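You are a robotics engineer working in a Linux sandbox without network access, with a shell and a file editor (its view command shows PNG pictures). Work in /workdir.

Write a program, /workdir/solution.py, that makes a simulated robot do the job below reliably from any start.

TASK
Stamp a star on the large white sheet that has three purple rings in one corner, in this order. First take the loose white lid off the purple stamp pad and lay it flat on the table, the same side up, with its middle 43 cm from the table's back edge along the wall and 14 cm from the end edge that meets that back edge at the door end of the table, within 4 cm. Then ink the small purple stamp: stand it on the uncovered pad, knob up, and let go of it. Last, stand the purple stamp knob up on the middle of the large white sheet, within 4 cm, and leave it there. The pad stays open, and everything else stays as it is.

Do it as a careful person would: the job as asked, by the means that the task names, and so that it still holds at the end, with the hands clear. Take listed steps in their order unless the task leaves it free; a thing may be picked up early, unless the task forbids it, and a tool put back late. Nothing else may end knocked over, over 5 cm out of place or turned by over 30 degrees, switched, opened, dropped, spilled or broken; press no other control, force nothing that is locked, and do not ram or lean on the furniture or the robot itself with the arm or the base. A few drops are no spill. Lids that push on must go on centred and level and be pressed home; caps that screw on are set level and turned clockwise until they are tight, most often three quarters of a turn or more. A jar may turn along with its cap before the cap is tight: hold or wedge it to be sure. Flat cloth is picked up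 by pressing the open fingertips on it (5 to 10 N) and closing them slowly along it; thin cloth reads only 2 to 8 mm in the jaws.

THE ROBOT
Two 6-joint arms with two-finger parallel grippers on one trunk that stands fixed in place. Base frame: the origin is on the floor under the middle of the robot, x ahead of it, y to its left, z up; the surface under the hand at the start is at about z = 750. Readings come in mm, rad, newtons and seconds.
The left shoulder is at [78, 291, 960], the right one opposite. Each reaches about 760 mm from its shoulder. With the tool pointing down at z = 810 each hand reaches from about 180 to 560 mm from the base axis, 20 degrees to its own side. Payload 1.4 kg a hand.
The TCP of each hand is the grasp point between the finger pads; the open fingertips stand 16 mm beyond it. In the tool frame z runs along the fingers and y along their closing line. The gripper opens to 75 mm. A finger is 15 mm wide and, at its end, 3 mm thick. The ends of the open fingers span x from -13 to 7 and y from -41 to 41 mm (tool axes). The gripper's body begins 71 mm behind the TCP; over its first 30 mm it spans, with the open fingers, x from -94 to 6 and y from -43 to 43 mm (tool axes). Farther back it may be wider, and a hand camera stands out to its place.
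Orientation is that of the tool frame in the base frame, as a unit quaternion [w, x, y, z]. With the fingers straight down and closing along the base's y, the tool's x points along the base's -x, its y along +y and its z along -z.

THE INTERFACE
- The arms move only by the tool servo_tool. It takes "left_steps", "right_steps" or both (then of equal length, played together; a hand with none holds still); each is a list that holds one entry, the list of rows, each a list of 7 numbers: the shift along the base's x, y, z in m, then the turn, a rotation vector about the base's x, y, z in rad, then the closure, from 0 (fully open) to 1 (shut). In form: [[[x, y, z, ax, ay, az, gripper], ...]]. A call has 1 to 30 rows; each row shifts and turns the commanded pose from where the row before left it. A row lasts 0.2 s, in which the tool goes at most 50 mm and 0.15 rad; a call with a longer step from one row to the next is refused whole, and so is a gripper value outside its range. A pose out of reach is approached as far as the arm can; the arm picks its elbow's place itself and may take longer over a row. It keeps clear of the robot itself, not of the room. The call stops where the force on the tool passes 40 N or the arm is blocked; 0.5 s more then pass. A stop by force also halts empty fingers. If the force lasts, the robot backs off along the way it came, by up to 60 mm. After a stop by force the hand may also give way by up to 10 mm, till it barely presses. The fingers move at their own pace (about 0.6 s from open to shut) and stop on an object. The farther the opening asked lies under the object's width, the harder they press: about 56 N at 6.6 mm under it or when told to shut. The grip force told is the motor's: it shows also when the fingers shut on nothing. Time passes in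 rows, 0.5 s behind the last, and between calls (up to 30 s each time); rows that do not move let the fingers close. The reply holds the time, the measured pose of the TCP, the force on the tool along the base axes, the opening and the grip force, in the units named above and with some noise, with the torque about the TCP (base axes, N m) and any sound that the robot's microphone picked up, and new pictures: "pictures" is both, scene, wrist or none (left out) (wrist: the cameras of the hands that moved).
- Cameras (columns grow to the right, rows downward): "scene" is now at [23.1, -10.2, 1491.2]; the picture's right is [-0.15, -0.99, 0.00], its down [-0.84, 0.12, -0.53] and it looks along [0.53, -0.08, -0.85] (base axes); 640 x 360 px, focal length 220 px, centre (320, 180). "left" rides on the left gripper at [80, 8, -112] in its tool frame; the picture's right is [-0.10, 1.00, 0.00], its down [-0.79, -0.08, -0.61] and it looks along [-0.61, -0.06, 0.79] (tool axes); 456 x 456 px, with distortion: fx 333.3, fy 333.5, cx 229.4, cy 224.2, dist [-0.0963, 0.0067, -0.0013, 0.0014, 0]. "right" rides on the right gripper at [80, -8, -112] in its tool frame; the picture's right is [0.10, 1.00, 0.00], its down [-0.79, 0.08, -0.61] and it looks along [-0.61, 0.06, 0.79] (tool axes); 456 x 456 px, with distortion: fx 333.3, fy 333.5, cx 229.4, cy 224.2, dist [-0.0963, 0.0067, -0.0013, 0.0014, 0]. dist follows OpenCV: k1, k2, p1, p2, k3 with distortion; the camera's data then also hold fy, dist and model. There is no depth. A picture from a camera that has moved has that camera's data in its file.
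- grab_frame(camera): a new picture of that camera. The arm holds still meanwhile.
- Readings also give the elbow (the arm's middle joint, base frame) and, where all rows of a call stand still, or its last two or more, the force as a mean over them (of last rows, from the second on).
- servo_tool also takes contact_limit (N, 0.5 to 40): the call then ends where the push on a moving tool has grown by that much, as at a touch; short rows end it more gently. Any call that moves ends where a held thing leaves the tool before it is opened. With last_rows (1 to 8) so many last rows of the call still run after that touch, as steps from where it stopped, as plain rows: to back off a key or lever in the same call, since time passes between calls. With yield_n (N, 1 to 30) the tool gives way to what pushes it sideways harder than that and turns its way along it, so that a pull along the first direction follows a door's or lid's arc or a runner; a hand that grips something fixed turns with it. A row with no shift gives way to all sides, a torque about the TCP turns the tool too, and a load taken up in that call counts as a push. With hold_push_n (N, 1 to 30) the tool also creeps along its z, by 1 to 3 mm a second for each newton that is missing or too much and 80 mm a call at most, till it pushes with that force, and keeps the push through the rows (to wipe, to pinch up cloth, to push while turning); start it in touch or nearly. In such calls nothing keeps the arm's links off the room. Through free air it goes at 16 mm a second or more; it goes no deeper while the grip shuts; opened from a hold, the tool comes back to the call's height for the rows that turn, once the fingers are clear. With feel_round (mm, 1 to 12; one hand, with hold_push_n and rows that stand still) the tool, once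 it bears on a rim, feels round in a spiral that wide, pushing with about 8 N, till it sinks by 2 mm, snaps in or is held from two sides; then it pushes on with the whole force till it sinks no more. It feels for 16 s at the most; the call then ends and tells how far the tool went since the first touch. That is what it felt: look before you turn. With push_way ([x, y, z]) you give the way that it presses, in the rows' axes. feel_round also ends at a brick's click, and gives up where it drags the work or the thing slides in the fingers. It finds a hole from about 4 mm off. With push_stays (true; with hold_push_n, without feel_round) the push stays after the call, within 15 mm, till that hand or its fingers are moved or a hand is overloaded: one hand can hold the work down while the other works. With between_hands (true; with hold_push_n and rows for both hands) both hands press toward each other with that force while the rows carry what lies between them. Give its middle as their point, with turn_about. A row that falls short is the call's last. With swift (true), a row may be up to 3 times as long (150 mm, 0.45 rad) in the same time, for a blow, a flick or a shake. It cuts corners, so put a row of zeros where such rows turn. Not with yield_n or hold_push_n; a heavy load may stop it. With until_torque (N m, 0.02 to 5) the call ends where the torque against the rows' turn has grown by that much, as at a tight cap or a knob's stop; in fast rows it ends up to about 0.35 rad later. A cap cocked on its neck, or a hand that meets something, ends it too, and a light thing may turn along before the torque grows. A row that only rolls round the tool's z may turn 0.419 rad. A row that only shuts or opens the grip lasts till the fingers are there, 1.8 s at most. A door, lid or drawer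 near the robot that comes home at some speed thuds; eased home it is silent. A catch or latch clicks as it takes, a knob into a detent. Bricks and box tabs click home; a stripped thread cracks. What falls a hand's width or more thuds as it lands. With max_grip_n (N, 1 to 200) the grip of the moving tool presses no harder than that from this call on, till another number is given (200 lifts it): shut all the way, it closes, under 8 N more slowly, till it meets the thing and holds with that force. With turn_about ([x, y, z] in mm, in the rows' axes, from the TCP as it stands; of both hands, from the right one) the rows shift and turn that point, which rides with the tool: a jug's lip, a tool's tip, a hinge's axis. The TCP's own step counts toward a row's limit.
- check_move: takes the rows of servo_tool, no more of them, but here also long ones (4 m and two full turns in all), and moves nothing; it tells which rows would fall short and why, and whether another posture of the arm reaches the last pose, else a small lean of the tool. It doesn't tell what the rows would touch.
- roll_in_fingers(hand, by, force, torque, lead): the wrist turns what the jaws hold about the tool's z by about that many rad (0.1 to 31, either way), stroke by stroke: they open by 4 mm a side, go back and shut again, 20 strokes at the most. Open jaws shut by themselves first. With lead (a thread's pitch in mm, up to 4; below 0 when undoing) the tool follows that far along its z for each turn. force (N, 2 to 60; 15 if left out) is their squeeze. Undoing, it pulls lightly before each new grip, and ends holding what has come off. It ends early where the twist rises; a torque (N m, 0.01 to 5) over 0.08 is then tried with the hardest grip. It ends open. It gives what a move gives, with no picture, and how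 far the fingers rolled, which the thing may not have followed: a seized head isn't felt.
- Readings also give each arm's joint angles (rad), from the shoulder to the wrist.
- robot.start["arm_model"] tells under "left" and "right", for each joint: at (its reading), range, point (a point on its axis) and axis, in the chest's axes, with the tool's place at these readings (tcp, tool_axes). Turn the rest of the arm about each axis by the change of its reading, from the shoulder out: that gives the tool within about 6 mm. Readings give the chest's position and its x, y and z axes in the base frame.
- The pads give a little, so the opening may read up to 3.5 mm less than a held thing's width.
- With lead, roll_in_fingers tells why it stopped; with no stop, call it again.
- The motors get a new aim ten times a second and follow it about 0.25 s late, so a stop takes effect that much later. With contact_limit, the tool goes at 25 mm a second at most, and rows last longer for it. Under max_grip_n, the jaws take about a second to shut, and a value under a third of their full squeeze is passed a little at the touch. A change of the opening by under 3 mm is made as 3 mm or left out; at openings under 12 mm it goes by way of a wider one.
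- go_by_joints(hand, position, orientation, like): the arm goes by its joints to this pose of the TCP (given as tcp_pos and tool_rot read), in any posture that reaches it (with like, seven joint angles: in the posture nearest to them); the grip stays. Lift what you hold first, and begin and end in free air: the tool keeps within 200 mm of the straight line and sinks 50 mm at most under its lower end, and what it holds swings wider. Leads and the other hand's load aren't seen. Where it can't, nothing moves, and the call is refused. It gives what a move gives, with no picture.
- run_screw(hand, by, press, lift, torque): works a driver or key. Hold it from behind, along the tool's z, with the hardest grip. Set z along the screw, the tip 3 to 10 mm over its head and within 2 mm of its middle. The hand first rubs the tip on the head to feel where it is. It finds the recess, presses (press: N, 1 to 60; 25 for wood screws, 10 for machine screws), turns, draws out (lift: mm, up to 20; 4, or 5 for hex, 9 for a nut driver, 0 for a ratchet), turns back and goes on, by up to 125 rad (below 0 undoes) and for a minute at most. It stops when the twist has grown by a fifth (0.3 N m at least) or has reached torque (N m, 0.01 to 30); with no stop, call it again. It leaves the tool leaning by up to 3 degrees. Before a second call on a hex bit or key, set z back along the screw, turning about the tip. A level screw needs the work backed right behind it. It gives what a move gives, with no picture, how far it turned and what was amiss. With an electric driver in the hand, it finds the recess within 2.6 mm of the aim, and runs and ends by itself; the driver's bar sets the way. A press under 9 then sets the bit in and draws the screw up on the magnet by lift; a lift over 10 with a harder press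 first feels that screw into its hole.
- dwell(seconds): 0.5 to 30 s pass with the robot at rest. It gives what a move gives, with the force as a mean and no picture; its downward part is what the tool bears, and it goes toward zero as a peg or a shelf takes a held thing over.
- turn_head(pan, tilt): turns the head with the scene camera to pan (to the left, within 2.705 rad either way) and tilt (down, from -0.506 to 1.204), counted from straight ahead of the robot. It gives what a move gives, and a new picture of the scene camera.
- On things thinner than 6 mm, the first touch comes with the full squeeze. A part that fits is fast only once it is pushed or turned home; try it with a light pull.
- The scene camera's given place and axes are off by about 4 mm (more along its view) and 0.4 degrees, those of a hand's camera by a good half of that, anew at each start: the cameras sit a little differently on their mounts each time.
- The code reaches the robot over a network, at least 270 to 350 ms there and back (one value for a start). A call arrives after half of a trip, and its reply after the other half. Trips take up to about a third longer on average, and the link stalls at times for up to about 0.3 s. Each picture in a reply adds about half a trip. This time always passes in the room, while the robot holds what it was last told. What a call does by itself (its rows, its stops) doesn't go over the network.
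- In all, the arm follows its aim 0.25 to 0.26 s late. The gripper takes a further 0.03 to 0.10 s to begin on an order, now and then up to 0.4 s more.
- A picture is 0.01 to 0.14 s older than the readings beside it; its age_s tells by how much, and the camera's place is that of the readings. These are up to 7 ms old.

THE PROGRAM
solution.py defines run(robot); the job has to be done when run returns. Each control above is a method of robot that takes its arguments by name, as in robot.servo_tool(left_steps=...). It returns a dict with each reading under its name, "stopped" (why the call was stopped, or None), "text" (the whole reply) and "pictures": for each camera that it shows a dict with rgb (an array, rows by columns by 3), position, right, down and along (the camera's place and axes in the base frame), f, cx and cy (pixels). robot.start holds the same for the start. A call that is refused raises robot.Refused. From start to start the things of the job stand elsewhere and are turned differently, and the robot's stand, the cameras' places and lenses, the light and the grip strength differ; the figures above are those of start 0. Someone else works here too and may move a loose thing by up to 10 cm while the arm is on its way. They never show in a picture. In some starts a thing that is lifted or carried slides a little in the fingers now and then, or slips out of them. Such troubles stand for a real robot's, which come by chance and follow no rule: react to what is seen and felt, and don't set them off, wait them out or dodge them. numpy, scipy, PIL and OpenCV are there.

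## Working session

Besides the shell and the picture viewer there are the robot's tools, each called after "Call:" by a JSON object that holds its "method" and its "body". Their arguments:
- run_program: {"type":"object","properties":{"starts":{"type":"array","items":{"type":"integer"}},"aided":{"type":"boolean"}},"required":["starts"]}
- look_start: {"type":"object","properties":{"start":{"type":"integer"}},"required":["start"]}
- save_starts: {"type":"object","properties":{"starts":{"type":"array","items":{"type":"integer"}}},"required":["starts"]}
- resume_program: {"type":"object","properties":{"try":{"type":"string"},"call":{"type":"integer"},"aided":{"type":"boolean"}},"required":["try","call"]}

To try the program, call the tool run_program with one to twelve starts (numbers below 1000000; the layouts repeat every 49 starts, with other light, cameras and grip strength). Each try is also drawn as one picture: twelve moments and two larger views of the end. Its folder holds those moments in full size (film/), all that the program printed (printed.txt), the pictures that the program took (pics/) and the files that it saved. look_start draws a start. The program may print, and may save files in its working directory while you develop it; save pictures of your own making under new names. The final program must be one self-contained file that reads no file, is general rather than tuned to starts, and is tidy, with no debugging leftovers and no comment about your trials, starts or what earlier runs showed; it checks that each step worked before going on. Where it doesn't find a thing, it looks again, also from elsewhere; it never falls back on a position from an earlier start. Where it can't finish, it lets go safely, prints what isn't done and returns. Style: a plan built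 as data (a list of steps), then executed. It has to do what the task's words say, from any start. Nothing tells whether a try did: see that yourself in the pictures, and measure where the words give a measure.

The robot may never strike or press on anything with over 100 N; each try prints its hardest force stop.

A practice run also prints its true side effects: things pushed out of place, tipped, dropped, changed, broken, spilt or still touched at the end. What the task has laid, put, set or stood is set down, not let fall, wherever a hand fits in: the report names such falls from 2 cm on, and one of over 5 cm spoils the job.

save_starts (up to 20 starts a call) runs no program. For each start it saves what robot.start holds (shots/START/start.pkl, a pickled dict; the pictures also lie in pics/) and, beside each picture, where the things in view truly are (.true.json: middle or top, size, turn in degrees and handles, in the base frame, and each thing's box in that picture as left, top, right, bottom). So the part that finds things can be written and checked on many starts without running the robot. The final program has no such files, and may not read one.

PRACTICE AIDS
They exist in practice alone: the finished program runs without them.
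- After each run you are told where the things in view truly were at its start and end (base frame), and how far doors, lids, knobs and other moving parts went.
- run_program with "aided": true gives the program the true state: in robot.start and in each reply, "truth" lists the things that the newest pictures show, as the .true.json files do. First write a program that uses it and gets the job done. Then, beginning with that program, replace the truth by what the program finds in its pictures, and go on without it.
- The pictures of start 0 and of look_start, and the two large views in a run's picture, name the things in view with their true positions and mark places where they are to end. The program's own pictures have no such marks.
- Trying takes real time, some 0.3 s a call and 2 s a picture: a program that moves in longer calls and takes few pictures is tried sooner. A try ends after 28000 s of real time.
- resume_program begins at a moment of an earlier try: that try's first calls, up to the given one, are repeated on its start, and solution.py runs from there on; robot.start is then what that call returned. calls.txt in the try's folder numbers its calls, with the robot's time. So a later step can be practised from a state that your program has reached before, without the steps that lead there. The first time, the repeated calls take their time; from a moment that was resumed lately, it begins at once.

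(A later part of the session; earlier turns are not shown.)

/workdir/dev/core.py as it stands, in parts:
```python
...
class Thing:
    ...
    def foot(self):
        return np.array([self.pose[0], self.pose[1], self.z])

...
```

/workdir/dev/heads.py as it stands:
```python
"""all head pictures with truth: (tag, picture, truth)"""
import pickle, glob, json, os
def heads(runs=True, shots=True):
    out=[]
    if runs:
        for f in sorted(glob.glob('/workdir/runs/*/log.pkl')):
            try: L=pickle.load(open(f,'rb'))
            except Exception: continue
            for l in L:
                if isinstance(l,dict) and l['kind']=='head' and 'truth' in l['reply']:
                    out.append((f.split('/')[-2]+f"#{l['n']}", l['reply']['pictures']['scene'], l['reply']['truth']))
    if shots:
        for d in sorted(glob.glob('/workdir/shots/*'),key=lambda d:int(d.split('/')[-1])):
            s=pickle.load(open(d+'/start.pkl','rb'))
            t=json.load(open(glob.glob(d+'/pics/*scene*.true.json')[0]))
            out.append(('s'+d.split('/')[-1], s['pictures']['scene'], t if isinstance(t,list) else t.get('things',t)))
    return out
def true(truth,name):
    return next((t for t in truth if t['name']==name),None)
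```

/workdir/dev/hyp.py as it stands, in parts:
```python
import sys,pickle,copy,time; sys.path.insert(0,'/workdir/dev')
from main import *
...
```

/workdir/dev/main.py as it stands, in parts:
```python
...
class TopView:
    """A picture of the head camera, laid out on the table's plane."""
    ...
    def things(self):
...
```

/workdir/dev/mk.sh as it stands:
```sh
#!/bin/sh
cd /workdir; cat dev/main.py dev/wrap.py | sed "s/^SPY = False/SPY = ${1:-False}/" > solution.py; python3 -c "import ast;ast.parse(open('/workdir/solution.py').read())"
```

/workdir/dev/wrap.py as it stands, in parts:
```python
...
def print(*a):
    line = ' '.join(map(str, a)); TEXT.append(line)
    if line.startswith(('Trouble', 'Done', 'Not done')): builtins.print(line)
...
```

Call:
{"method": "run_program", "body": {"starts": [4901,4905,4910,4914,4919,4922,4926,4930,4933,4937], "aided": false}}

```text
start 4901: the program ran to its end; ended at 229 s after 101 calls; force stops 0; side effects: none; picture: runs/020_start4901/film.png
truly, at the start (base frame, mm): stamp pad lid middle [638.0, 119.0, 758.0], turned -19.0 degrees; door end table area top [392.0, 202.0, 750.0], turned -45.0 degrees; star stamp middle [602.0, 35.0, 763.0], turned 164.0 degrees; stamp pad middle [638.0, 120.0, 757.0], turned -19.0 degrees; stamped sheet middle [716.0, -119.0, 750.0], its own corners [[537.0, -149.0, 750.0], [684.0, -298.0, 750.0], [895.0, -89.0, 750.0], [748.0, 60.0, 750.0]], 100% lying open
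truly, at the end (base frame, mm): stamp pad lid middle [395.0, 194.0, 756.0], turned -45.0 degrees; door end table area top [392.0, 202.0, 750.0], turned -45.0 degrees; star stamp middle [711.0, -120.0, 764.0], turned 150.0 degrees; stamp pad middle [637.0, 121.0, 757.0], turned -18.0 degrees; stamped sheet middle [716.0, -119.0, 750.0], its own corners [[537.0, -149.0, 750.0], [684.0, -298.0, 750.0], [895.0, -89.0, 750.0], [748.0, 60.0, 750.0]], 100% lying open
Done.

start 4905: the program ran to its end; ended at 253 s after 115 calls; force stops 0; side effects: none; picture: runs/020_start4905/film.png
truly, at the start (base frame, mm): stamp pad lid middle [602.0, 84.0, 758.0], turned -19.0 degrees; door end table area top [357.0, 166.0, 750.0], turned -45.0 degrees; star stamp middle [576.0, -47.0, 763.0], turned 17.0 degrees; stamp pad middle [603.0, 85.0, 757.0], turned -19.0 degrees; stamped sheet middle [681.0, -154.0, 750.0], its own corners [[501.0, -184.0, 750.0], [649.0, -333.0, 750.0], [860.0, -124.0, 750.0], [712.0, 25.0, 750.0]], 100% lying open
truly, at the end (base frame, mm): stamp pad lid middle [361.0, 159.0, 756.0], turned -46.0 degrees; door end table area top [357.0, 166.0, 750.0], turned -45.0 degrees; star stamp middle [672.0, -158.0, 764.0], turned -30.0 degrees; stamp pad middle [598.0, 88.0, 757.0], turned -19.0 degrees; stamped sheet middle [681.0, -154.0, 750.0], its own corners [[501.0, -184.0, 750.0], [649.0, -333.0, 750.0], [860.0, -124.0, 750.0], [712.0, 25.0, 750.0]], 100% lying open
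Trouble at 'stand the stamp on the pad': the stamp is not where it was seen
Done.

start 4910: the program ran to its end; ended at 236 s after 110 calls; force stops 0; side effects: none; picture: runs/020_start4910/film.png
truly, at the start (base frame, mm): stamp pad lid middle [602.0, 84.0, 758.0], turned -19.0 degrees; door end table area top [357.0, 166.0, 750.0], turned -45.0 degrees; star stamp middle [578.0, -20.0, 763.0], turned -125.0 degrees; stamp pad middle [603.0, 85.0, 757.0], turned -19.0 degrees; stamped sheet middle [681.0, -154.0, 750.0], its own corners [[501.0, -184.0, 750.0], [649.0, -333.0, 750.0], [860.0, -124.0, 750.0], [712.0, 25.0, 750.0]], 100% lying open
truly, at the end (base frame, mm): stamp pad lid middle [365.0, 155.0, 756.0], turned -35.0 degrees; door end table area top [357.0, 166.0, 750.0], turned -45.0 degrees; star stamp middle [675.0, -147.0, 764.0], turned -140.0 degrees; stamp pad middle [583.0, 84.0, 757.0], turned -9.0 degrees; stamped sheet middle [681.0, -154.0, 750.0], its own corners [[501.0, -184.0, 750.0], [649.0, -333.0, 750.0], [860.0, -124.0, 750.0], [712.0, 25.0, 750.0]], 100% lying open
Done.

start 4914: the program ran to its end; ended at 228 s after 103 calls; force stops 0; side effects: none; picture: runs/020_start4914/film.png
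truly, at the start (base frame, mm): stamp pad lid middle [638.0, 119.0, 758.0], turned -19.0 degrees; door end table area top [392.0, 202.0, 750.0], turned -45.0 degrees; star stamp middle [608.0, 4.0, 763.0], turned 142.0 degrees; stamp pad middle [638.0, 120.0, 757.0], turned -19.0 degrees; stamped sheet middle [716.0, -119.0, 750.0], its own corners [[537.0, -149.0, 750.0], [684.0, -298.0, 750.0], [895.0, -89.0, 750.0], [748.0, 60.0, 750.0]], 100% lying open
truly, at the end (base frame, mm): stamp pad lid middle [406.0, 207.0, 756.0], turned -36.0 degrees; door end table area top [392.0, 202.0, 750.0], turned -45.0 degrees; star stamp middle [714.0, -122.0, 764.0], turned 129.0 degrees; stamp pad middle [638.0, 120.0, 757.0], turned -16.0 degrees; stamped sheet middle [716.0, -119.0, 750.0], its own corners [[537.0, -149.0, 750.0], [685.0, -298.0, 750.0], [896.0, -89.0, 750.0], [748.0, 60.0, 750.0]], 100% lying open
Done.

start 4919: the program ran to its end; ended at 228 s after 106 calls; force stops 0; side effects: none; picture: runs/020_start4919/film.png
truly, at the start (base frame, mm): stamp pad lid middle [602.0, 84.0, 758.0], turned -19.0 degrees; door end table area top [357.0, 166.0, 750.0], turned -45.0 degrees; star stamp middle [602.0, -28.0, 763.0], turned 57.0 degrees; stamp pad middle [603.0, 85.0, 757.0], turned -19.0 degrees; stamped sheet middle [681.0, -154.0, 750.0], its own corners [[501.0, -184.0, 750.0], [649.0, -333.0, 750.0], [860.0, -124.0, 750.0], [712.0, 25.0, 750.0]], 100% lying open; sun stamp middle [778.0, 71.0, 763.0], turned -45.0 degrees
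truly, at the end (base frame, mm): stamp pad lid middle [359.0, 161.0, 756.0], turned -45.0 degrees; door end table area top [357.0, 166.0, 750.0], turned -45.0 degrees; star stamp middle [674.0, -156.0, 764.0], turned 42.0 degrees; stamp pad middle [601.0, 86.0, 757.0], turned -18.0 degrees; stamped sheet middle [681.0, -154.0, 750.0], its own corners [[501.0, -184.0, 750.0], [649.0, -333.0, 750.0], [860.0, -124.0, 750.0], [712.0, 25.0, 750.0]], 100% lying open
Done.

start 4922: the program ran to its end; ended at 212 s after 99 calls; force stops 0; side effects: none; picture: runs/020_start4922/film.png
truly, at the start (base frame, mm): stamp pad lid middle [602.0, 84.0, 758.0], turned -19.0 degrees; door end table area top [357.0, 166.0, 750.0], turned -45.0 degrees; star stamp middle [618.0, -42.0, 763.0], turned 149.0 degrees; stamp pad middle [603.0, 85.0, 757.0], turned -19.0 degrees; stamped sheet middle [681.0, -154.0, 750.0], its own corners [[501.0, -184.0, 750.0], [649.0, -333.0, 750.0], [860.0, -124.0, 750.0], [712.0, 25.0, 750.0]], 100% lying open
truly, at the end (base frame, mm): stamp pad lid middle [367.0, 155.0, 756.0], turned -47.0 degrees; door end table area top [357.0, 166.0, 750.0], turned -45.0 degrees; star stamp middle [675.0, -158.0, 764.0], turned 138.0 degrees; stamp pad middle [601.0, 87.0, 757.0], turned -19.0 degrees; stamped sheet middle [681.0, -154.0, 750.0], its own corners [[502.0, -184.0, 750.0], [649.0, -333.0, 750.0], [860.0, -124.0, 750.0], [713.0, 25.0, 750.0]], 100% lying open
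Done.

start 4926: the program ran to its end; ended at 219 s after 103 calls; force stops 0; side effects: none; picture: runs/020_start4926/film.png
truly, at the start (base frame, mm): stamp pad lid middle [602.0, 84.0, 758.0], turned -19.0 degrees; door end table area top [357.0, 166.0, 750.0], turned -45.0 degrees; star stamp middle [517.0, -37.0, 763.0], turned -17.0 degrees; stamp pad middle [603.0, 85.0, 757.0], turned -19.0 degrees; stamped sheet middle [681.0, -154.0, 750.0], its own corners [[501.0, -184.0, 750.0], [649.0, -333.0, 750.0], [860.0, -124.0, 750.0], [712.0, 25.0, 750.0]], 100% lying open
truly, at the end (base frame, mm): stamp pad lid middle [366.0, 162.0, 756.0], turned -41.0 degrees; door end table area top [357.0, 166.0, 750.0], turned -45.0 degrees; star stamp middle [672.0, -158.0, 764.0], turned -26.0 degrees; stamp pad middle [601.0, 85.0, 757.0], turned -18.0 degrees; stamped sheet middle [681.0, -154.0, 750.0], its own corners [[501.0, -184.0, 750.0], [649.0, -333.0, 750.0], [860.0, -124.0, 750.0], [712.0, 25.0, 750.0]], 100% lying open
Done.

start 4930: the program ran to its end; ended at 215 s after 101 calls; force stops 0; side effects: none; picture: runs/020_start4930/film.png
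truly, at the start (base frame, mm): stamp pad lid middle [602.0, 84.0, 758.0], turned -19.0 degrees; door end table area top [357.0, 166.0, 750.0], turned -45.0 degrees; star stamp middle [545.0, -30.0, 763.0], turned -136.0 degrees; stamp pad middle [603.0, 85.0, 757.0], turned -19.0 degrees; stamped sheet middle [681.0, -154.0, 750.0], its own corners [[501.0, -184.0, 750.0], [649.0, -333.0, 750.0], [860.0, -124.0, 750.0], [712.0, 25.0, 750.0]], 100% lying open
truly, at the end (base frame, mm): stamp pad lid middle [358.0, 170.0, 756.0], turned -42.0 degrees; door end table area top [357.0, 166.0, 750.0], turned -45.0 degrees; star stamp middle [674.0, -156.0, 764.0], turned -149.0 degrees; stamp pad middle [600.0, 85.0, 757.0], turned -16.0 degrees; stamped sheet middle [681.0, -154.0, 750.0], its own corners [[501.0, -184.0, 750.0], [649.0, -333.0, 750.0], [860.0, -124.0, 750.0], [712.0, 25.0, 750.0]], 100% lying open
Done.

start 4933: the program ran to its end; ended at 222 s after 104 calls; force stops 0; side effects: none; picture: runs/020_start4933/film.png
truly, at the start (base frame, mm): stamp pad lid middle [602.0, 84.0, 758.0], turned -19.0 degrees; door end table area top [357.0, 166.0, 750.0], turned -45.0 degrees; star stamp middle [594.0, -61.0, 763.0], turned 135.0 degrees; stamp pad middle [603.0, 85.0, 757.0], turned -19.0 degrees; stamped sheet middle [681.0, -154.0, 750.0], its own corners [[501.0, -184.0, 750.0], [649.0, -333.0, 750.0], [860.0, -124.0, 750.0], [712.0, 25.0, 750.0]], 100% lying open
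truly, at the end (base frame, mm): stamp pad lid middle [358.0, 170.0, 756.0], turned -39.0 degrees; door end table area top [357.0, 166.0, 750.0], turned -45.0 degrees; star stamp middle [674.0, -155.0, 764.0], turned 123.0 degrees; stamp pad middle [601.0, 84.0, 757.0], turned -17.0 degrees; stamped sheet middle [681.0, -154.0, 750.0], its own corners [[501.0, -184.0, 750.0], [649.0, -333.0, 750.0], [860.0, -124.0, 750.0], [712.0, 25.0, 750.0]], 100% lying open
Done.

start 4937: the program ran to its end; ended at 244 s after 115 calls; force stops 0; side effects: none; picture: runs/020_start4937/film.png
truly, at the start (base frame, mm): stamp pad lid middle [602.0, 84.0, 758.0], turned -19.0 degrees; door end table area top [357.0, 166.0, 750.0], turned -45.0 degrees; star stamp middle [568.0, -5.0, 763.0], turned -118.0 degrees; stamp pad middle [603.0, 85.0, 757.0], turned -19.0 degrees; stamped sheet middle [681.0, -154.0, 750.0], its own corners [[501.0, -184.0, 750.0], [649.0, -333.0, 750.0], [860.0, -124.0, 750.0], [712.0, 25.0, 750.0]], 100% lying open
truly, at the end (base frame, mm): stamp pad lid middle [361.0, 159.0, 756.0], turned -45.0 degrees; door end table area top [357.0, 166.0, 750.0], turned -45.0 degrees; star stamp middle [668.0, -158.0, 764.0], turned -130.0 degrees; stamp pad middle [599.0, 87.0, 757.0], turned -19.0 degrees; stamped sheet middle [681.0, -154.0, 750.0], its own corners [[501.0, -184.0, 750.0], [649.0, -333.0, 750.0], [860.0, -124.0, 750.0], [712.0, 25.0, 750.0]], 100% lying open
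Done.
```

View /workdir/runs/020_start4910/film.png

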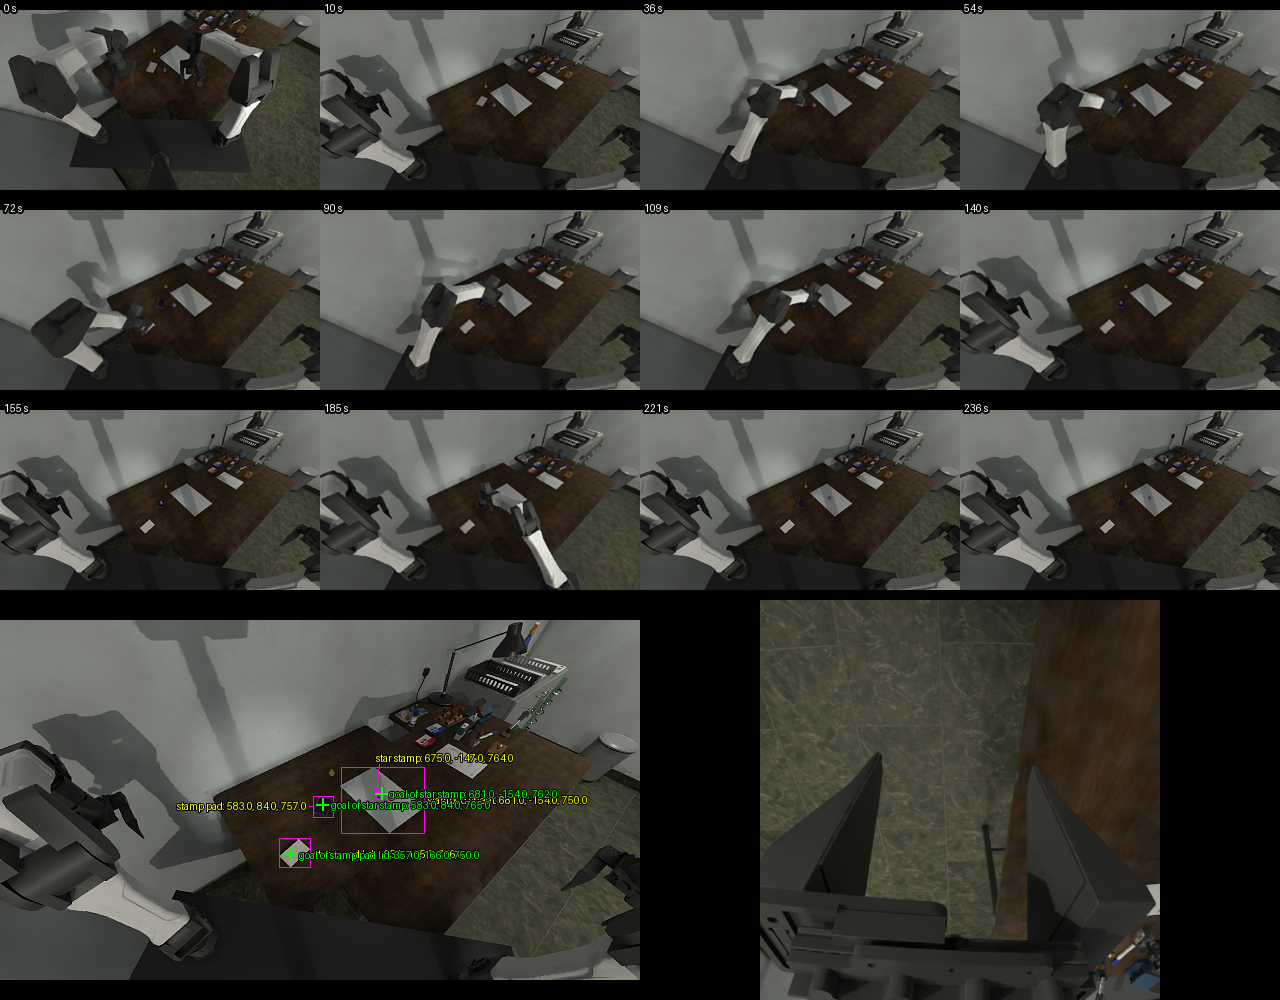

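```bash
cd /workdir; ls runs/020_start4910 runs/020_start4910/pics runs/020_start4910/film; cut -c1-220 runs/020_start4910/calls.txt | head -50
```

```text
runs/020_start4910:
calls.txt
film
film.png
pics
printed.txt
solution.py

runs/020_start4910/film:
00_0s.png
01_10s.png
02_36s.png
03_54s.png
04_72s.png
05_90s.png
06_109s.png
07_140s.png
08_155s.png
09_185s.png
10_221s.png
11_236s.png

runs/020_start4910/pics:
000_left.json
000_left.png
000_right.json
000_right.png
000_scene.json
000_scene.png
004_scene.json
004_scene.png
005_scene.json
005_scene.png
008_left.json
008_left.png
009_left.json
009_left.png
010_left.json
010_left.png
011_left.json
011_left.png
014_left.json
014_left.png
017_left.json
017_left.png
025_left.json
025_left.png
030_left.json
030_left.png
032_left.json
032_left.png
050_scene.json
050_scene.png
051_scene.json
051_scene.png
054_left.json
054_left.png
055_left.json
055_left.png
056_left.json
056_left.png
059_left.json
059_left.png
063_left.json
063_left.png
073_left.json
073_left.png
074_left.json
074_left.png
087_scene.json
087_scene.png
089_left.json
089_left.png
091_left.json
091_left.png
092_left.json
092_left.png
094_scene.json
094_scene.png
096_right.json
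096_right.png
098_right.json
098_right.png
099_right.json
099_right.png
101_right.json
101_right.png
107_right.json
107_right.png
119_scene.json
119_scene.png
120_right.json
120_right.png
121_right.json
121_right.png
130_scene.json
130_scene.png
132_right.json
132_right.png
133_right.json
133_right.png
134_right.json
134_right.png
137_scene.json
137_scene.png
1 4.3 s servo_tool
2 8.3 s servo_tool
3 9.8 s turn_head
4 10.4 s grab_frame
5 17.3 s servo_tool
6 17.6 s grab_frame
7 18.4 s grab_frame
8 19.0 s grab_frame
9 20.9 s grab_frame
10 24.0 s servo_tool
11 24.4 s grab_frame
12 26.9 s servo_tool
13 28.8 s servo_tool
14 29.2 s grab_frame
15 31.8 s servo_tool
16 33.7 s servo_tool
17 35.5 s servo_tool
18 37.4 s servo_tool
19 39.3 s servo_tool
20 39.6 s grab_frame
21 42.9 s servo_tool
22 45.4 s servo_tool
23 47.7 s servo_tool
24 48.1 s grab_frame
25 48.8 s grab_frame
26 51.8 s servo_tool
27 54.4 s servo_tool
28 57.0 s servo_tool
29 59.7 s servo_tool
30 62.2 s servo_tool
31 63.8 s servo_tool
32 65.5 s servo_tool
33 67.2 s servo_tool
34 69.8 s servo_tool
35 72.1 s servo_tool
36 74.7 s servo_tool
37 80.0 s servo_tool
38 80.4 s grab_frame
39 82.7 s grab_frame
40 90.2 s servo_tool
41 90.6 s grab_frame
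42 91.4 s grab_frame
43 92.0 s grab_frame
44 95.2 s servo_tool
45 95.6 s grab_frame
46 98.5 s servo_tool
47 100.4 s servo_tool
48 100.7 s grab_frame
49 103.4 s servo_tool
50 105.3 s servo_tool
```

```bash
cd /workdir; python3 - <<'E'
import cv2,numpy as np
d='runs/020_start4910/pics/'
n=['011_left','014_left','017_left','025_left','030_left','032_left','056_left','073_left']
ims=[cv2.imread(d+k+'.png') for k in n]
ims=[np.clip(i.astype(float)*1.6,0,255).astype(np.uint8) for i in ims]
for i,k in zip(ims,n): cv2.putText(i,k,(5,20),0,0.7,(0,255,255),2)
cv2.imwrite('/tmp/m.png',np.vstack([np.hstack(ims[:4]),np.hstack(ims[4:])]))
E
python3 - <<'E'
import sys,json,cv2,numpy as np
sys.path.insert(0,'/workdir/dev')
from main import *
np.set_printoptions(precision=1,suppress=True)
for k in ['005','051','087','094','137']:
    j=json.load(open(f'/workdir/runs/020_start4910/pics/{k}_scene.json'))
    j['rgb']=cv2.imread(f'/workdir/runs/020_start4910/pics/{k}_scene.png')[...,::-1].copy()
    try:
        T=TopView(j).things()
        print(k,{n:(t.foot[:2],round(t.yaw)) for n,t in T.items()})
    except Exception as e: print(k,repr(e),list(j))
E
```

```text
005 {'sheet': (array([ 677.6, -153.4]), 45), 'lid': (array([602.9,  85.4]), -18), 'stamp': (array([572. , -19.1]), 0)}
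051 {'sheet': (array([ 677.6, -153.4]), 45), 'lid': (array([362.8, 156.1]), -35), 'pad': (array([581.2,  87.1]), -11), 'stamp': (array([572.1, -19. ]), 0)}
087 {'sheet': (array([ 677.5, -153.4]), 45), 'lid': (array([362.9, 156.1]), -35), 'pad': (array([581.3,  87. ]), -11), 'stamp': (array([582.2,  87.2]), 0)}
094 {'sheet': (array([ 677.6, -153.3]), 45), 'lid': (array([362.9, 156.2]), -35), 'pad': (array([581.3,  87.2]), -10), 'stamp': (array([582. ,  87.1]), 0)}
137 {'sheet': (array([ 677.6, -153.3]), 45), 'lid': (array([362.9, 156.2]), -35), 'pad': (array([582.4,  86.3]), -11), 'stamp': (array([ 669.4, -147.1]), 0)}
```

View /tmp/m.png

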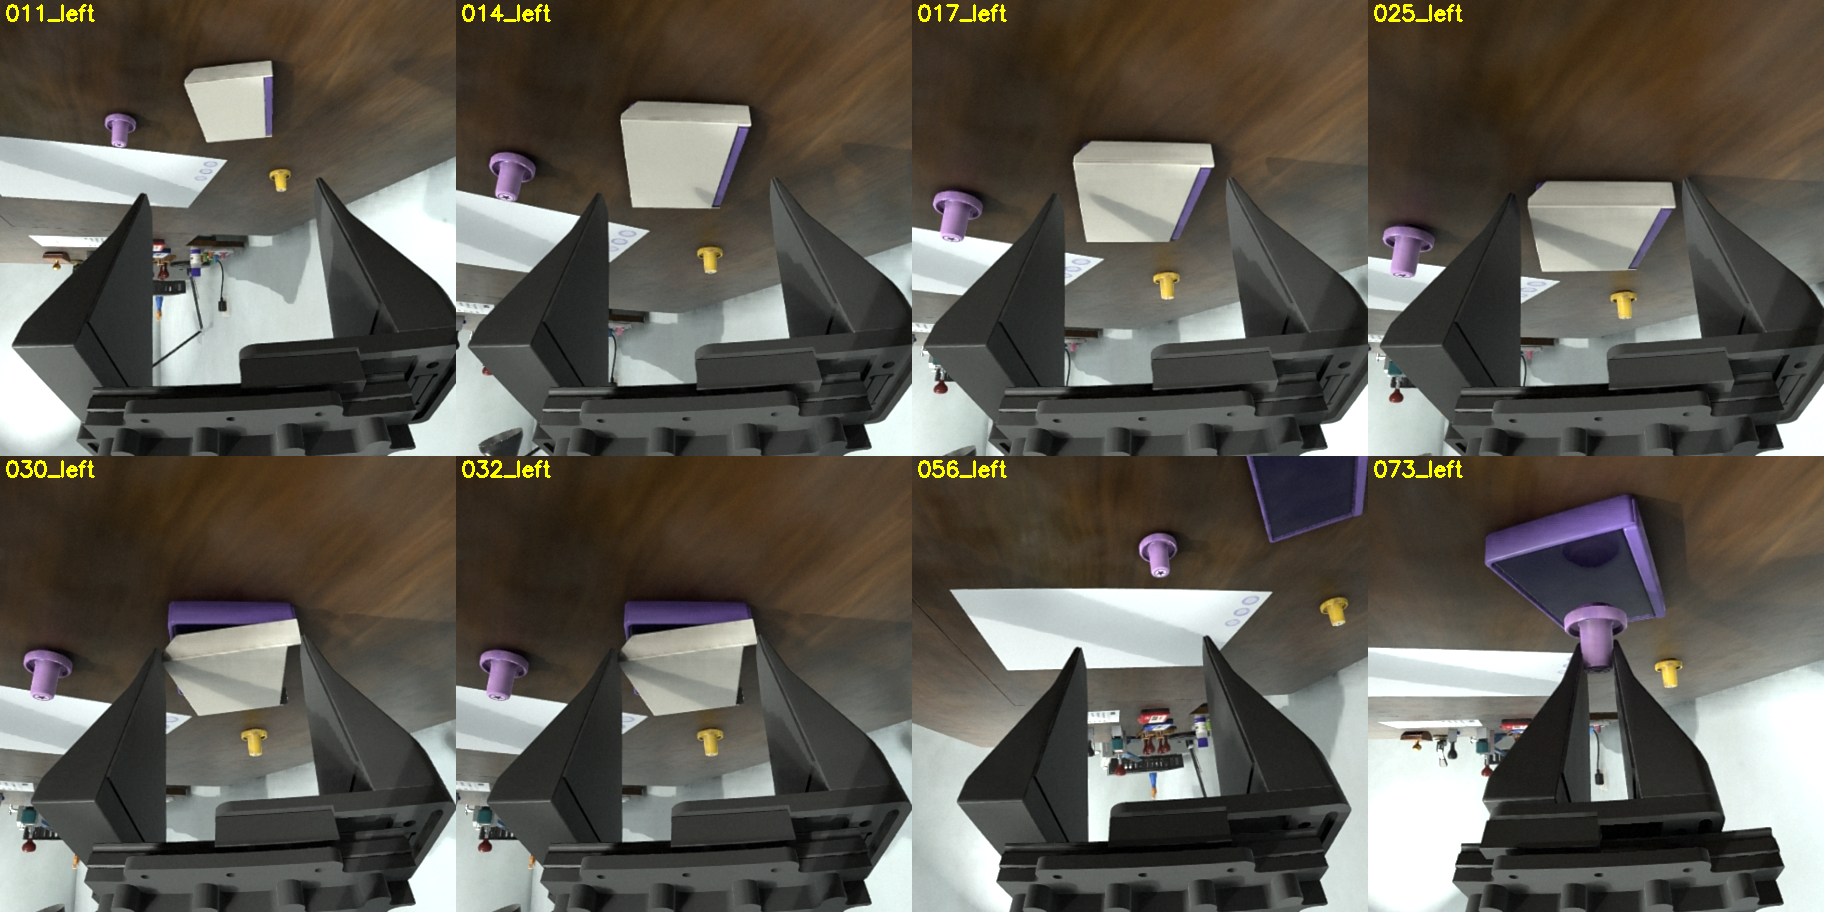

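```bash
cd /workdir; for d in runs/01[5-8]_*; do echo -n "$(basename $d) "; grep -A1 -m1 '== sight_load' $d/log.txt | tail -1 | sed 's/.*tcp//' | cut -c1-200; done; sh dev/mk.sh True
```

```text
015_start0 015_start10 015_start4 015_start7 015_start8 015_start9 016_start13 016_start14 016_start16 016_start17 016_start18 016_start19 016_start20 016_start22 016_start23 016_start24 017_start25 017_start26 017_start27 017_start28 017_start29 017_start30 017_start31 017_start32 017_start33 017_start34 018_start23 [601.6  64.2 791. ] lid[649.8  51.5 775.8]y-17.4t0q0.84 | lid[639, 46]z774y-18t0 stamp[586, -91]z750y-160t0 pad[636, 49]z750y-18t0 sheet[716, -190]
018_start25 [552.4  92.  792.4] lid[598.4  78.6 774.9]y-18.3t0q0.88 | lid[604, 83]z774y-18t0 stamp[574, -62]z750y-111t0 pad[600, 86]z750y-18t0 sheet[681, -154]
018_start33 [560.1  92.3 791.5] lid[606.8  78.9 774.4]y-17.8t0q0.85 | lid[605, 82]z772y-18t0 stamp[594, -61]z750y135t0 pad[600, 85]z750y-18t0 sheet[681, -154]
018_start35 [548.2 113.2 787.5] lid[595.8 100.2 771.8]y-17.4t0q0.88 | lid[604, 83]z770y-18t0 stamp[635, -18]z750y129t0 pad[603, 85]z750y-18t0 sheet[681, -154]
018_start36 [564.6  91.1 795.3] lid[610.   79.6 773.8]y-16.0t0q0.89 | lid[604, 83]z772y-17t0 stamp[582, -62]z750y-104t0 pad[601, 85]z750y-17t0 sheet[681, -154]
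018_start37 [564.1  91.8 790.6] lid[610.5  78.2 774.4]y-18.3t1q0.90 | lid[605, 83]z773y-19t0 stamp[568, -5]z750y-118t0 pad[601, 86]z750y-19t0 sheet[681, -154]
018_start38 [548.7  95.1 788.5] lid[596.2  81.9 772.4]y-17.9t0q0.86 | lid[602, 84]z771y-19t0 stamp[567, -85]z750y131t0 pad[601, 86]z750y-19t0 sheet[681, -154]
018_start39 [547.7  97.9 789.5] lid[593.   86.  769.1]y-16.2t1q0.88 | lid[601, 84]z768y-17t1 stamp[589, -16]z750y-144t0 pad[601, 85]z750y-17t0 sheet[681, -154]grep: runs/015_start0/log.txt: No such file or directory
grep: runs/015_start10/log.txt: No such file or directory
grep: runs/015_start4/log.txt: No such file or directory
grep: runs/015_start7/log.txt: No such file or directory
grep: runs/015_start8/log.txt: No such file or directory
grep: runs/015_start9/log.txt: No such file or directory
```

Call:
{"method": "run_program", "body": {"starts": [4910], "aided": true}}

```text
start 4910: the program ran to its end; ended at 228 s after 100 calls; force stops 0; side effects: none; picture: runs/021_start4910/film.png
truly, at the start (base frame, mm): stamp pad lid middle [602.0, 84.0, 758.0], turned -19.0 degrees; door end table area top [357.0, 166.0, 750.0], turned -45.0 degrees; star stamp middle [578.0, -20.0, 763.0], turned -125.0 degrees; stamp pad middle [603.0, 85.0, 757.0], turned -19.0 degrees; stamped sheet middle [681.0, -154.0, 750.0], its own corners [[501.0, -184.0, 750.0], [649.0, -333.0, 750.0], [860.0, -124.0, 750.0], [712.0, 25.0, 750.0]], 100% lying open
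truly, at the end (base frame, mm): stamp pad lid middle [366.0, 159.0, 756.0], turned -38.0 degrees; door end table area top [357.0, 166.0, 750.0], turned -45.0 degrees; star stamp middle [673.0, -157.0, 764.0], turned -141.0 degrees; stamp pad middle [601.0, 85.0, 757.0], turned -18.0 degrees; stamped sheet middle [681.0, -154.0, 750.0], its own corners [[501.0, -184.0, 750.0], [649.0, -333.0, 750.0], [860.0, -124.0, 750.0], [712.0, 25.0, 750.0]], 100% lying open
Done.
```

```bash
cd /workdir; cat > solution.py <<'E'
def run(robot):
    r = robot.grab_frame(camera="scene")
    print(r["left_tcp_pos"], r["left_tool_rot"], r["left_gripper_width"])
    for t in r["truth"]:
        if t["name"] in ("stamp pad", "stamp pad lid"):
            print({k: v for k, v in t.items() if k in ("name", "centre", "foot_top_z", "yaw", "tilt")})
    r = robot.grab_frame(camera="left")
    for t in r["truth"]:
        if t["name"] in ("stamp pad", "stamp pad lid"):
            print({k: v for k, v in t.items() if k in ("name", "centre", "foot_top_z", "yaw", "tilt")})
E
```

```text
(no output)
```

Call:
{"method": "resume_program", "body": {"try": "020_start4910", "call": 25, "aided": true}}

```text
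start 4910: the program crashed; ended at 50 s after 1 calls; force stops 0; side effects: pad lid is still touched; picture: runs/022_start4910/film.png
truly, at the start (base frame, mm): stamp pad lid middle [602.0, 84.0, 758.0], turned -19.0 degrees; door end table area top [357.0, 166.0, 750.0], turned -45.0 degrees; star stamp middle [578.0, -20.0, 763.0], turned -125.0 degrees; stamp pad middle [603.0, 85.0, 757.0], turned -19.0 degrees; stamped sheet middle [681.0, -154.0, 750.0], its own corners [[501.0, -184.0, 750.0], [649.0, -333.0, 750.0], [860.0, -124.0, 750.0], [712.0, 25.0, 750.0]], 100% lying open
truly, at the end (base frame, mm): stamp pad lid middle [606.0, 89.0, 769.0], turned -8.0 degrees; door end table area top [357.0, 166.0, 750.0], turned -45.0 degrees; star stamp middle [578.0, -20.0, 763.0], turned -125.0 degrees; stamp pad middle [602.0, 85.0, 757.0], turned -18.0 degrees; stamped sheet middle [681.0, -154.0, 750.0], its own corners [[501.0, -184.0, 750.0], [649.0, -333.0, 750.0], [860.0, -124.0, 750.0], [712.0, 25.0, 750.0]], 100% lying open; sun stamp middle [778.0, 71.0, 763.0], turned -45.0 degrees
Traceback (most recent call last):
  File "solution.py", line 3, in run
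    print(r["left_tcp_pos"], r["left_tool_rot"], r["left_gripper_width"])
          ~^^^^^^^^^^^^^^^^
KeyError: 'left_tcp_pos'
```

Call:
{"method": "resume_program", "body": {"try": "020_start4910", "call": 26, "aided": true}}

```text
start 4910: the program crashed; ended at 52 s after 1 calls; force stops 0; side effects: pad lid is still touched; picture: runs/023_start4910/film.png
truly, at the start (base frame, mm): stamp pad lid middle [602.0, 84.0, 758.0], turned -19.0 degrees; door end table area top [357.0, 166.0, 750.0], turned -45.0 degrees; star stamp middle [578.0, -20.0, 763.0], turned -125.0 degrees; stamp pad middle [603.0, 85.0, 757.0], turned -19.0 degrees; stamped sheet middle [681.0, -154.0, 750.0], its own corners [[501.0, -184.0, 750.0], [649.0, -333.0, 750.0], [860.0, -124.0, 750.0], [712.0, 25.0, 750.0]], 100% lying open
truly, at the end (base frame, mm): stamp pad lid middle [548.0, 105.0, 777.0], turned -14.0 degrees; door end table area top [357.0, 166.0, 750.0], turned -45.0 degrees; star stamp middle [578.0, -20.0, 763.0], turned -125.0 degrees; stamp pad middle [583.0, 85.0, 757.0], turned -9.0 degrees; stamped sheet middle [681.0, -154.0, 750.0], its own corners [[501.0, -184.0, 750.0], [649.0, -333.0, 750.0], [860.0, -124.0, 750.0], [712.0, 25.0, 750.0]], 100% lying open; sun stamp middle [778.0, 71.0, 763.0], turned -45.0 degrees
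Traceback (most recent call last):
  File "solution.py", line 3, in run
    print(r["left_tcp_pos"], r["left_tool_rot"], r["left_gripper_width"])
          ~^^^^^^^^^^^^^^^^
KeyError: 'left_tcp_pos'
```

Call:
{"method": "resume_program", "body": {"try": "020_start4910", "call": 27, "aided": true}}

```text
start 4910: the program crashed; ended at 55 s after 1 calls; force stops 0; side effects: pad lid is still touched; pad lid doesn't lie flat; picture: runs/024_start4910/film.png
truly, at the start (base frame, mm): stamp pad lid middle [602.0, 84.0, 758.0], turned -19.0 degrees; door end table area top [357.0, 166.0, 750.0], turned -45.0 degrees; star stamp middle [578.0, -20.0, 763.0], turned -125.0 degrees; stamp pad middle [603.0, 85.0, 757.0], turned -19.0 degrees; stamped sheet middle [681.0, -154.0, 750.0], its own corners [[501.0, -184.0, 750.0], [649.0, -333.0, 750.0], [860.0, -124.0, 750.0], [712.0, 25.0, 750.0]], 100% lying open
truly, at the end (base frame, mm): stamp pad lid middle [489.0, 122.0, 778.0], turned -21.0 degrees; door end table area top [357.0, 166.0, 750.0], turned -45.0 degrees; star stamp middle [578.0, -20.0, 763.0], turned -125.0 degrees; stamp pad middle [583.0, 85.0, 757.0], turned -9.0 degrees; stamped sheet middle [681.0, -154.0, 750.0], its own corners [[501.0, -184.0, 750.0], [649.0, -333.0, 750.0], [860.0, -124.0, 750.0], [712.0, 25.0, 750.0]], 100% lying open; sun stamp middle [778.0, 71.0, 763.0], turned -45.0 degrees
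Traceback (most recent call last):
  File "solution.py", line 3, in run
    print(r["left_tcp_pos"], r["left_tool_rot"], r["left_gripper_width"])
          ~^^^^^^^^^^^^^^^^
KeyError: 'left_tcp_pos'
```

```bash
cd /workdir; cat > solution.py <<'E'
import pickle
def run(robot):
    r = robot.grab_frame(camera="left")
    pickle.dump((robot.start, r), open("held.pkl", "wb"))
    print({k: v for k, v in robot.start.items() if k.startswith("left")})
    for t in r["truth"]:
        if t["name"] in ("stamp pad", "stamp pad lid"):
            print({k: v for k, v in t.items() if k in ("name", "centre", "foot_top_z", "yaw", "tilt")})
E
grep -n -B12 -A8 -m1 '== sight_load' runs/021_start4910/log.txt | cut -c1-260; cat dev/held2.py | head -60
```

```text
12-== approach left None
13-  #10 t23.8 l d[ 61.1 -25.8 -66.7] at[562.5  99.  808.2] F[-8.1  4.  -0.1] w74.9 g0.1 el1.08 cam877 lid[602, 84]z752y-19t0 stamp[578, -20]z750y-125t0 pad[603, 85]z750y-19t0 sheet[681, -154]  
14-LOOK #11 l err[ 1.4 -4.1 -1.3  3.1 -4.3 -9.6] tcp[555.   95.8 815.6] sh0.97 lid[598.1  83.2 752.3]y-18.5t0q0.96 | lid[602, 84]z752y-19t0 stamp[578, -20]z750y-125t0 pad[603, 85]z750y-19t0 sheet[681, -154]
15-  #12 t26.9 l d[ -0.3   0.  -24. ] at[563.9  98.8 787.4] F[-1.3  1.7  2. ] w74.9 g0.1 el1.09 cam856 lid[602, 84]z752y-19t0 stamp[578, -20]z750y-125t0 pad[603, 85]z750y-19t0 sheet[681, -154]  
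16-  #13 t28.9 l d[-3.3  0.7 -3.1] at[560.  100.4 781. ] F[-2.4  1.5  0.6] w74.9 g0.1 el1.11 cam851 lid[602, 84]z752y-19t0 stamp[578, -20]z750y-125t0 pad[603, 85]z750y-19t0 sheet[681, -154]  
17-LOOK #14 l err[ 1.5 -3.9 -1.6  3.7 -3.7 -9.4] tcp[552.3  97.6 788. ] sh0.92 lid[597.5  83.6 752.3]y-18.5t0q0.97 | lid[602, 84]z752y-19t0 stamp[578, -20]z750y-125t0 pad[603, 85]z750y-19t0 sheet[681, -154]
18-  #15 t32.0 l d[ -0.5  -0.5 -19.3] at[561.4  98.8 765.8] F[ 0.8 -0.   1.2] w74.9 g0.0 el1.12 cam835 lid[602, 84]z752y-19t0 stamp[578, -20]z750y-125t0 pad[603, 85]z750y-19t0 sheet[681, -154]  
19-LOOK #16 l err[ 1.5 -3.9 -1.7  4.3 -3.8 -9.8] tcp[552.9  96.1 772.9] sh0.86 lid[596.8  83.7 752.3]y-18.4t0q0.95 | lid[602, 84]z752y-19t0 stamp[578, -20]z750y-125t0 pad[603, 85]z750y-19t0 sheet[681, -154]
20-== take left 28
21-  #17 t35.5 l d[0. 0. 0.] at[561.5  98.6 764.9] F[-1.9  1.1  1.8] w64.8 g10.8 el1.12 cam835 lid[603, 83]z752y-18t0 stamp[578, -20]z750y-125t0 pad[603, 85]z750y-18t0 sheet[681, -154]  
22-  #18 t38.1 l d[ 4.4 -1.9 32.5] at[559.2  99.3 777.9] F[ 1.8 -0.3 -2.9] w64.8 g10.4 el1.10 cam849 lid[600, 84]z763y-19t1 stamp[578, -20]z750y-125t0 pad[601, 86]z750y-19t0 sheet[681, -154]  
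23-  #19 t40.3 l d[ 2.3 -0.7  6.7] at[560.9  98.7 784.5] F[-1.9  0.8 -2.1] w64.8 g10.8 el1.09 cam855 lid[602, 83]z770y-18t0 stamp[578, -20]z750y-125t0 pad[601, 86]z750y-19t0 sheet[681, -154]  
24:== sight_load left 28
25-LOOK #20 l err[ 1.5 -3.9 -1.7  4.3 -3.8 -9.8] tcp[552.5  96.  791.6] lid[596.9  83.3 771.4]y-18.1t0q0.88 | lid[602, 83]z770y-18t0 stamp[578, -20]z750y-125t0 pad[601, 86]z750y-19t0 sheet[681, -154]
26-== check_pad_stayed left 28
27-LOOK #21 l err[ 1.5 -3.6 -1.7  3.6 -4.4 -8.9] tcp[553.3  95.2 791. ] sh1.00 pad[597.3  84.5 750. ]y-18.3t0q0.94 | lid[602, 83]z770y-18t0 stamp[578, -20]z750y-125t0 pad[601, 86]z750y-19t0 sheet[681, -154]
28-== carry left 28
29-  #22 t44.5 l d[-56.6  26.3  -0.1] at[506.6 122.2 790.2] F[ 5.4 -3.  -1.3] w63.3 g14.4 el1.55 cam860 lid[549, 101]z777y-21t1 stamp[578, -20]z750y-125t0 pad[601, 86]z750y-19t0 sheet[681, -154]  
30-  #23 t47.3 l d[-59.4  24.   -3. ] at[448.  147.5 789.6] F[ 3.6 -2.5 -1.5] w63.0 g12.4 el1.93 cam858 lid[489, 122]z778y-25t1 stamp[578, -20]z750y-125t0 pad[601, 86]z750y-19t0 sheet[681, -154]  
31-  #24 t50.1 l d[-57.9  22.9  -0.3] at[390.1 169.3 790.5] F[ 2.9 -2.  -1.5] w63.0 g11.8 el2.23 cam859 lid[429, 138]z779y-32t1 stamp[578, -20]z750y-125t0 pad[601, 86]z750y-19t0 sheet[681, -154]  
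32-  #25 t53.0 l d[-56.5  23.1  -0. ] at[334.9 192.6 792.1] F[ 2.5 -2.3 -1.6] w63.0 g11.8 el2.49 cam858 lid[371, 157]z780y-38t3 stamp[578, -20]z750y-125t0 pad[601, 86]z750y-19t0 sheet[681, -154]  
from hyp import *
import glob
from heads import true
cv2.setNumThreads(1)
def job(run):
    out=[]
    for l in looks(run):
        b=l['before']; fr={n:f for n,_,_,f in b[0]}
        if not ('stamp' in fr and np.array_equal(fr['stamp'],HELD)): continue
        t=true(l['reply']['truth'],'star stamp')
        if not t: continue
        z=t['foot_top_z'][0]
        v,T=view_of(l); z0=T['stamp'].foot[2]; v.fit({T[n]:fr[n] for n in T},b[2],b[3]); z1=T['stamp'].foot[2]
        v,T=view_of(l); m=v.fit({T['stamp']:HELD},(0,0),12)['stamp']; z2=T['stamp'].foot[2]
        im=None
        if abs(z2-z1)>1.3:
            im=draw(l,v,[T['stamp']],2); c=(v.project(T['stamp'].foot+10*UP)*2).astype(int); im=im[c[1]-130:c[1]+130,c[0]-120:c[0]+120]
        out.append((run,l['n'],z0-z,z1-z,z2-z,m,im,t['tilt']))
    return out
if __name__=='__main__':
    from multiprocessing import Pool
    A=sum(Pool(2).map(job,[d.split('/')[-1] for d in sorted(glob.glob('/workdir/runs/01[567]*'))]),[])
    Z=np.array([a[2:5] for a in A]); print(len(A),'mean',Z.mean(0),'sd',Z.std(0),'max',np.abs(Z).max(0))
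    for a in A:
        if a[6] is not None or abs(a[4])>2.5: print(a[0],a[1],np.array(a[2:5]),round(a[5],2),a[7])
    cv2.imwrite('/tmp/h.png',np.hstack([a[6] for a in A if a[6] is not None]))
```

Call:
{"method": "resume_program", "body": {"try": "020_start4910", "call": 23, "aided": true}}

```text
start 4910: the program ran to its end; ended at 48 s after 1 calls; force stops 0; side effects: pad lid is still touched; picture: runs/025_start4910/film.png
truly, at the start (base frame, mm): stamp pad lid middle [602.0, 84.0, 758.0], turned -19.0 degrees; door end table area top [357.0, 166.0, 750.0], turned -45.0 degrees; star stamp middle [578.0, -20.0, 763.0], turned -125.0 degrees; stamp pad middle [603.0, 85.0, 757.0], turned -19.0 degrees; stamped sheet middle [681.0, -154.0, 750.0], its own corners [[501.0, -184.0, 750.0], [649.0, -333.0, 750.0], [860.0, -124.0, 750.0], [712.0, 25.0, 750.0]], 100% lying open
truly, at the end (base frame, mm): stamp pad lid middle [606.0, 89.0, 769.0], turned -8.0 degrees; door end table area top [357.0, 166.0, 750.0], turned -45.0 degrees; star stamp middle [578.0, -20.0, 763.0], turned -125.0 degrees; stamp pad middle [602.0, 85.0, 757.0], turned -18.0 degrees; stamped sheet middle [681.0, -154.0, 750.0], its own corners [[501.0, -184.0, 750.0], [649.0, -333.0, 750.0], [860.0, -124.0, 750.0], [712.0, 25.0, 750.0]], 100% lying open; sun stamp middle [778.0, 71.0, 763.0], turned -45.0 degrees
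{'left_tcp_pos': [559.6, 99.8, 784.1], 'left_tool_rot': [0.207, 0.082, 0.975, 0.003], 'left_contact_force': [6.2, -2.5, -1.2], 'left_mean force': [7.23, -3.12, -1.68], 'left_ft_torque': [0.0, 0.03, -0.01], 'left_gripper_width': 62.6, 'left_grasp_force': 13.3, 'left_joint angles': [0.405, 1.018, 0.0, 1.101, 0.627, 1.703, 0.211], 'left_elbow': [285.1, 203.2, 1098.9], "left joints allow a turn about the tool's z of": [2.269, -1.745]}
{'name': 'stamp pad lid', 'centre': [606.0, 89.0, 769.0], 'yaw': -8.0, 'tilt': 4, 'foot_top_z': [758.0, 780.0]}
{'name': 'stamp pad', 'centre': [602.0, 85.0, 757.0], 'yaw': -18.0, 'tilt': 0, 'foot_top_z': [750.0, 764.0]}
```

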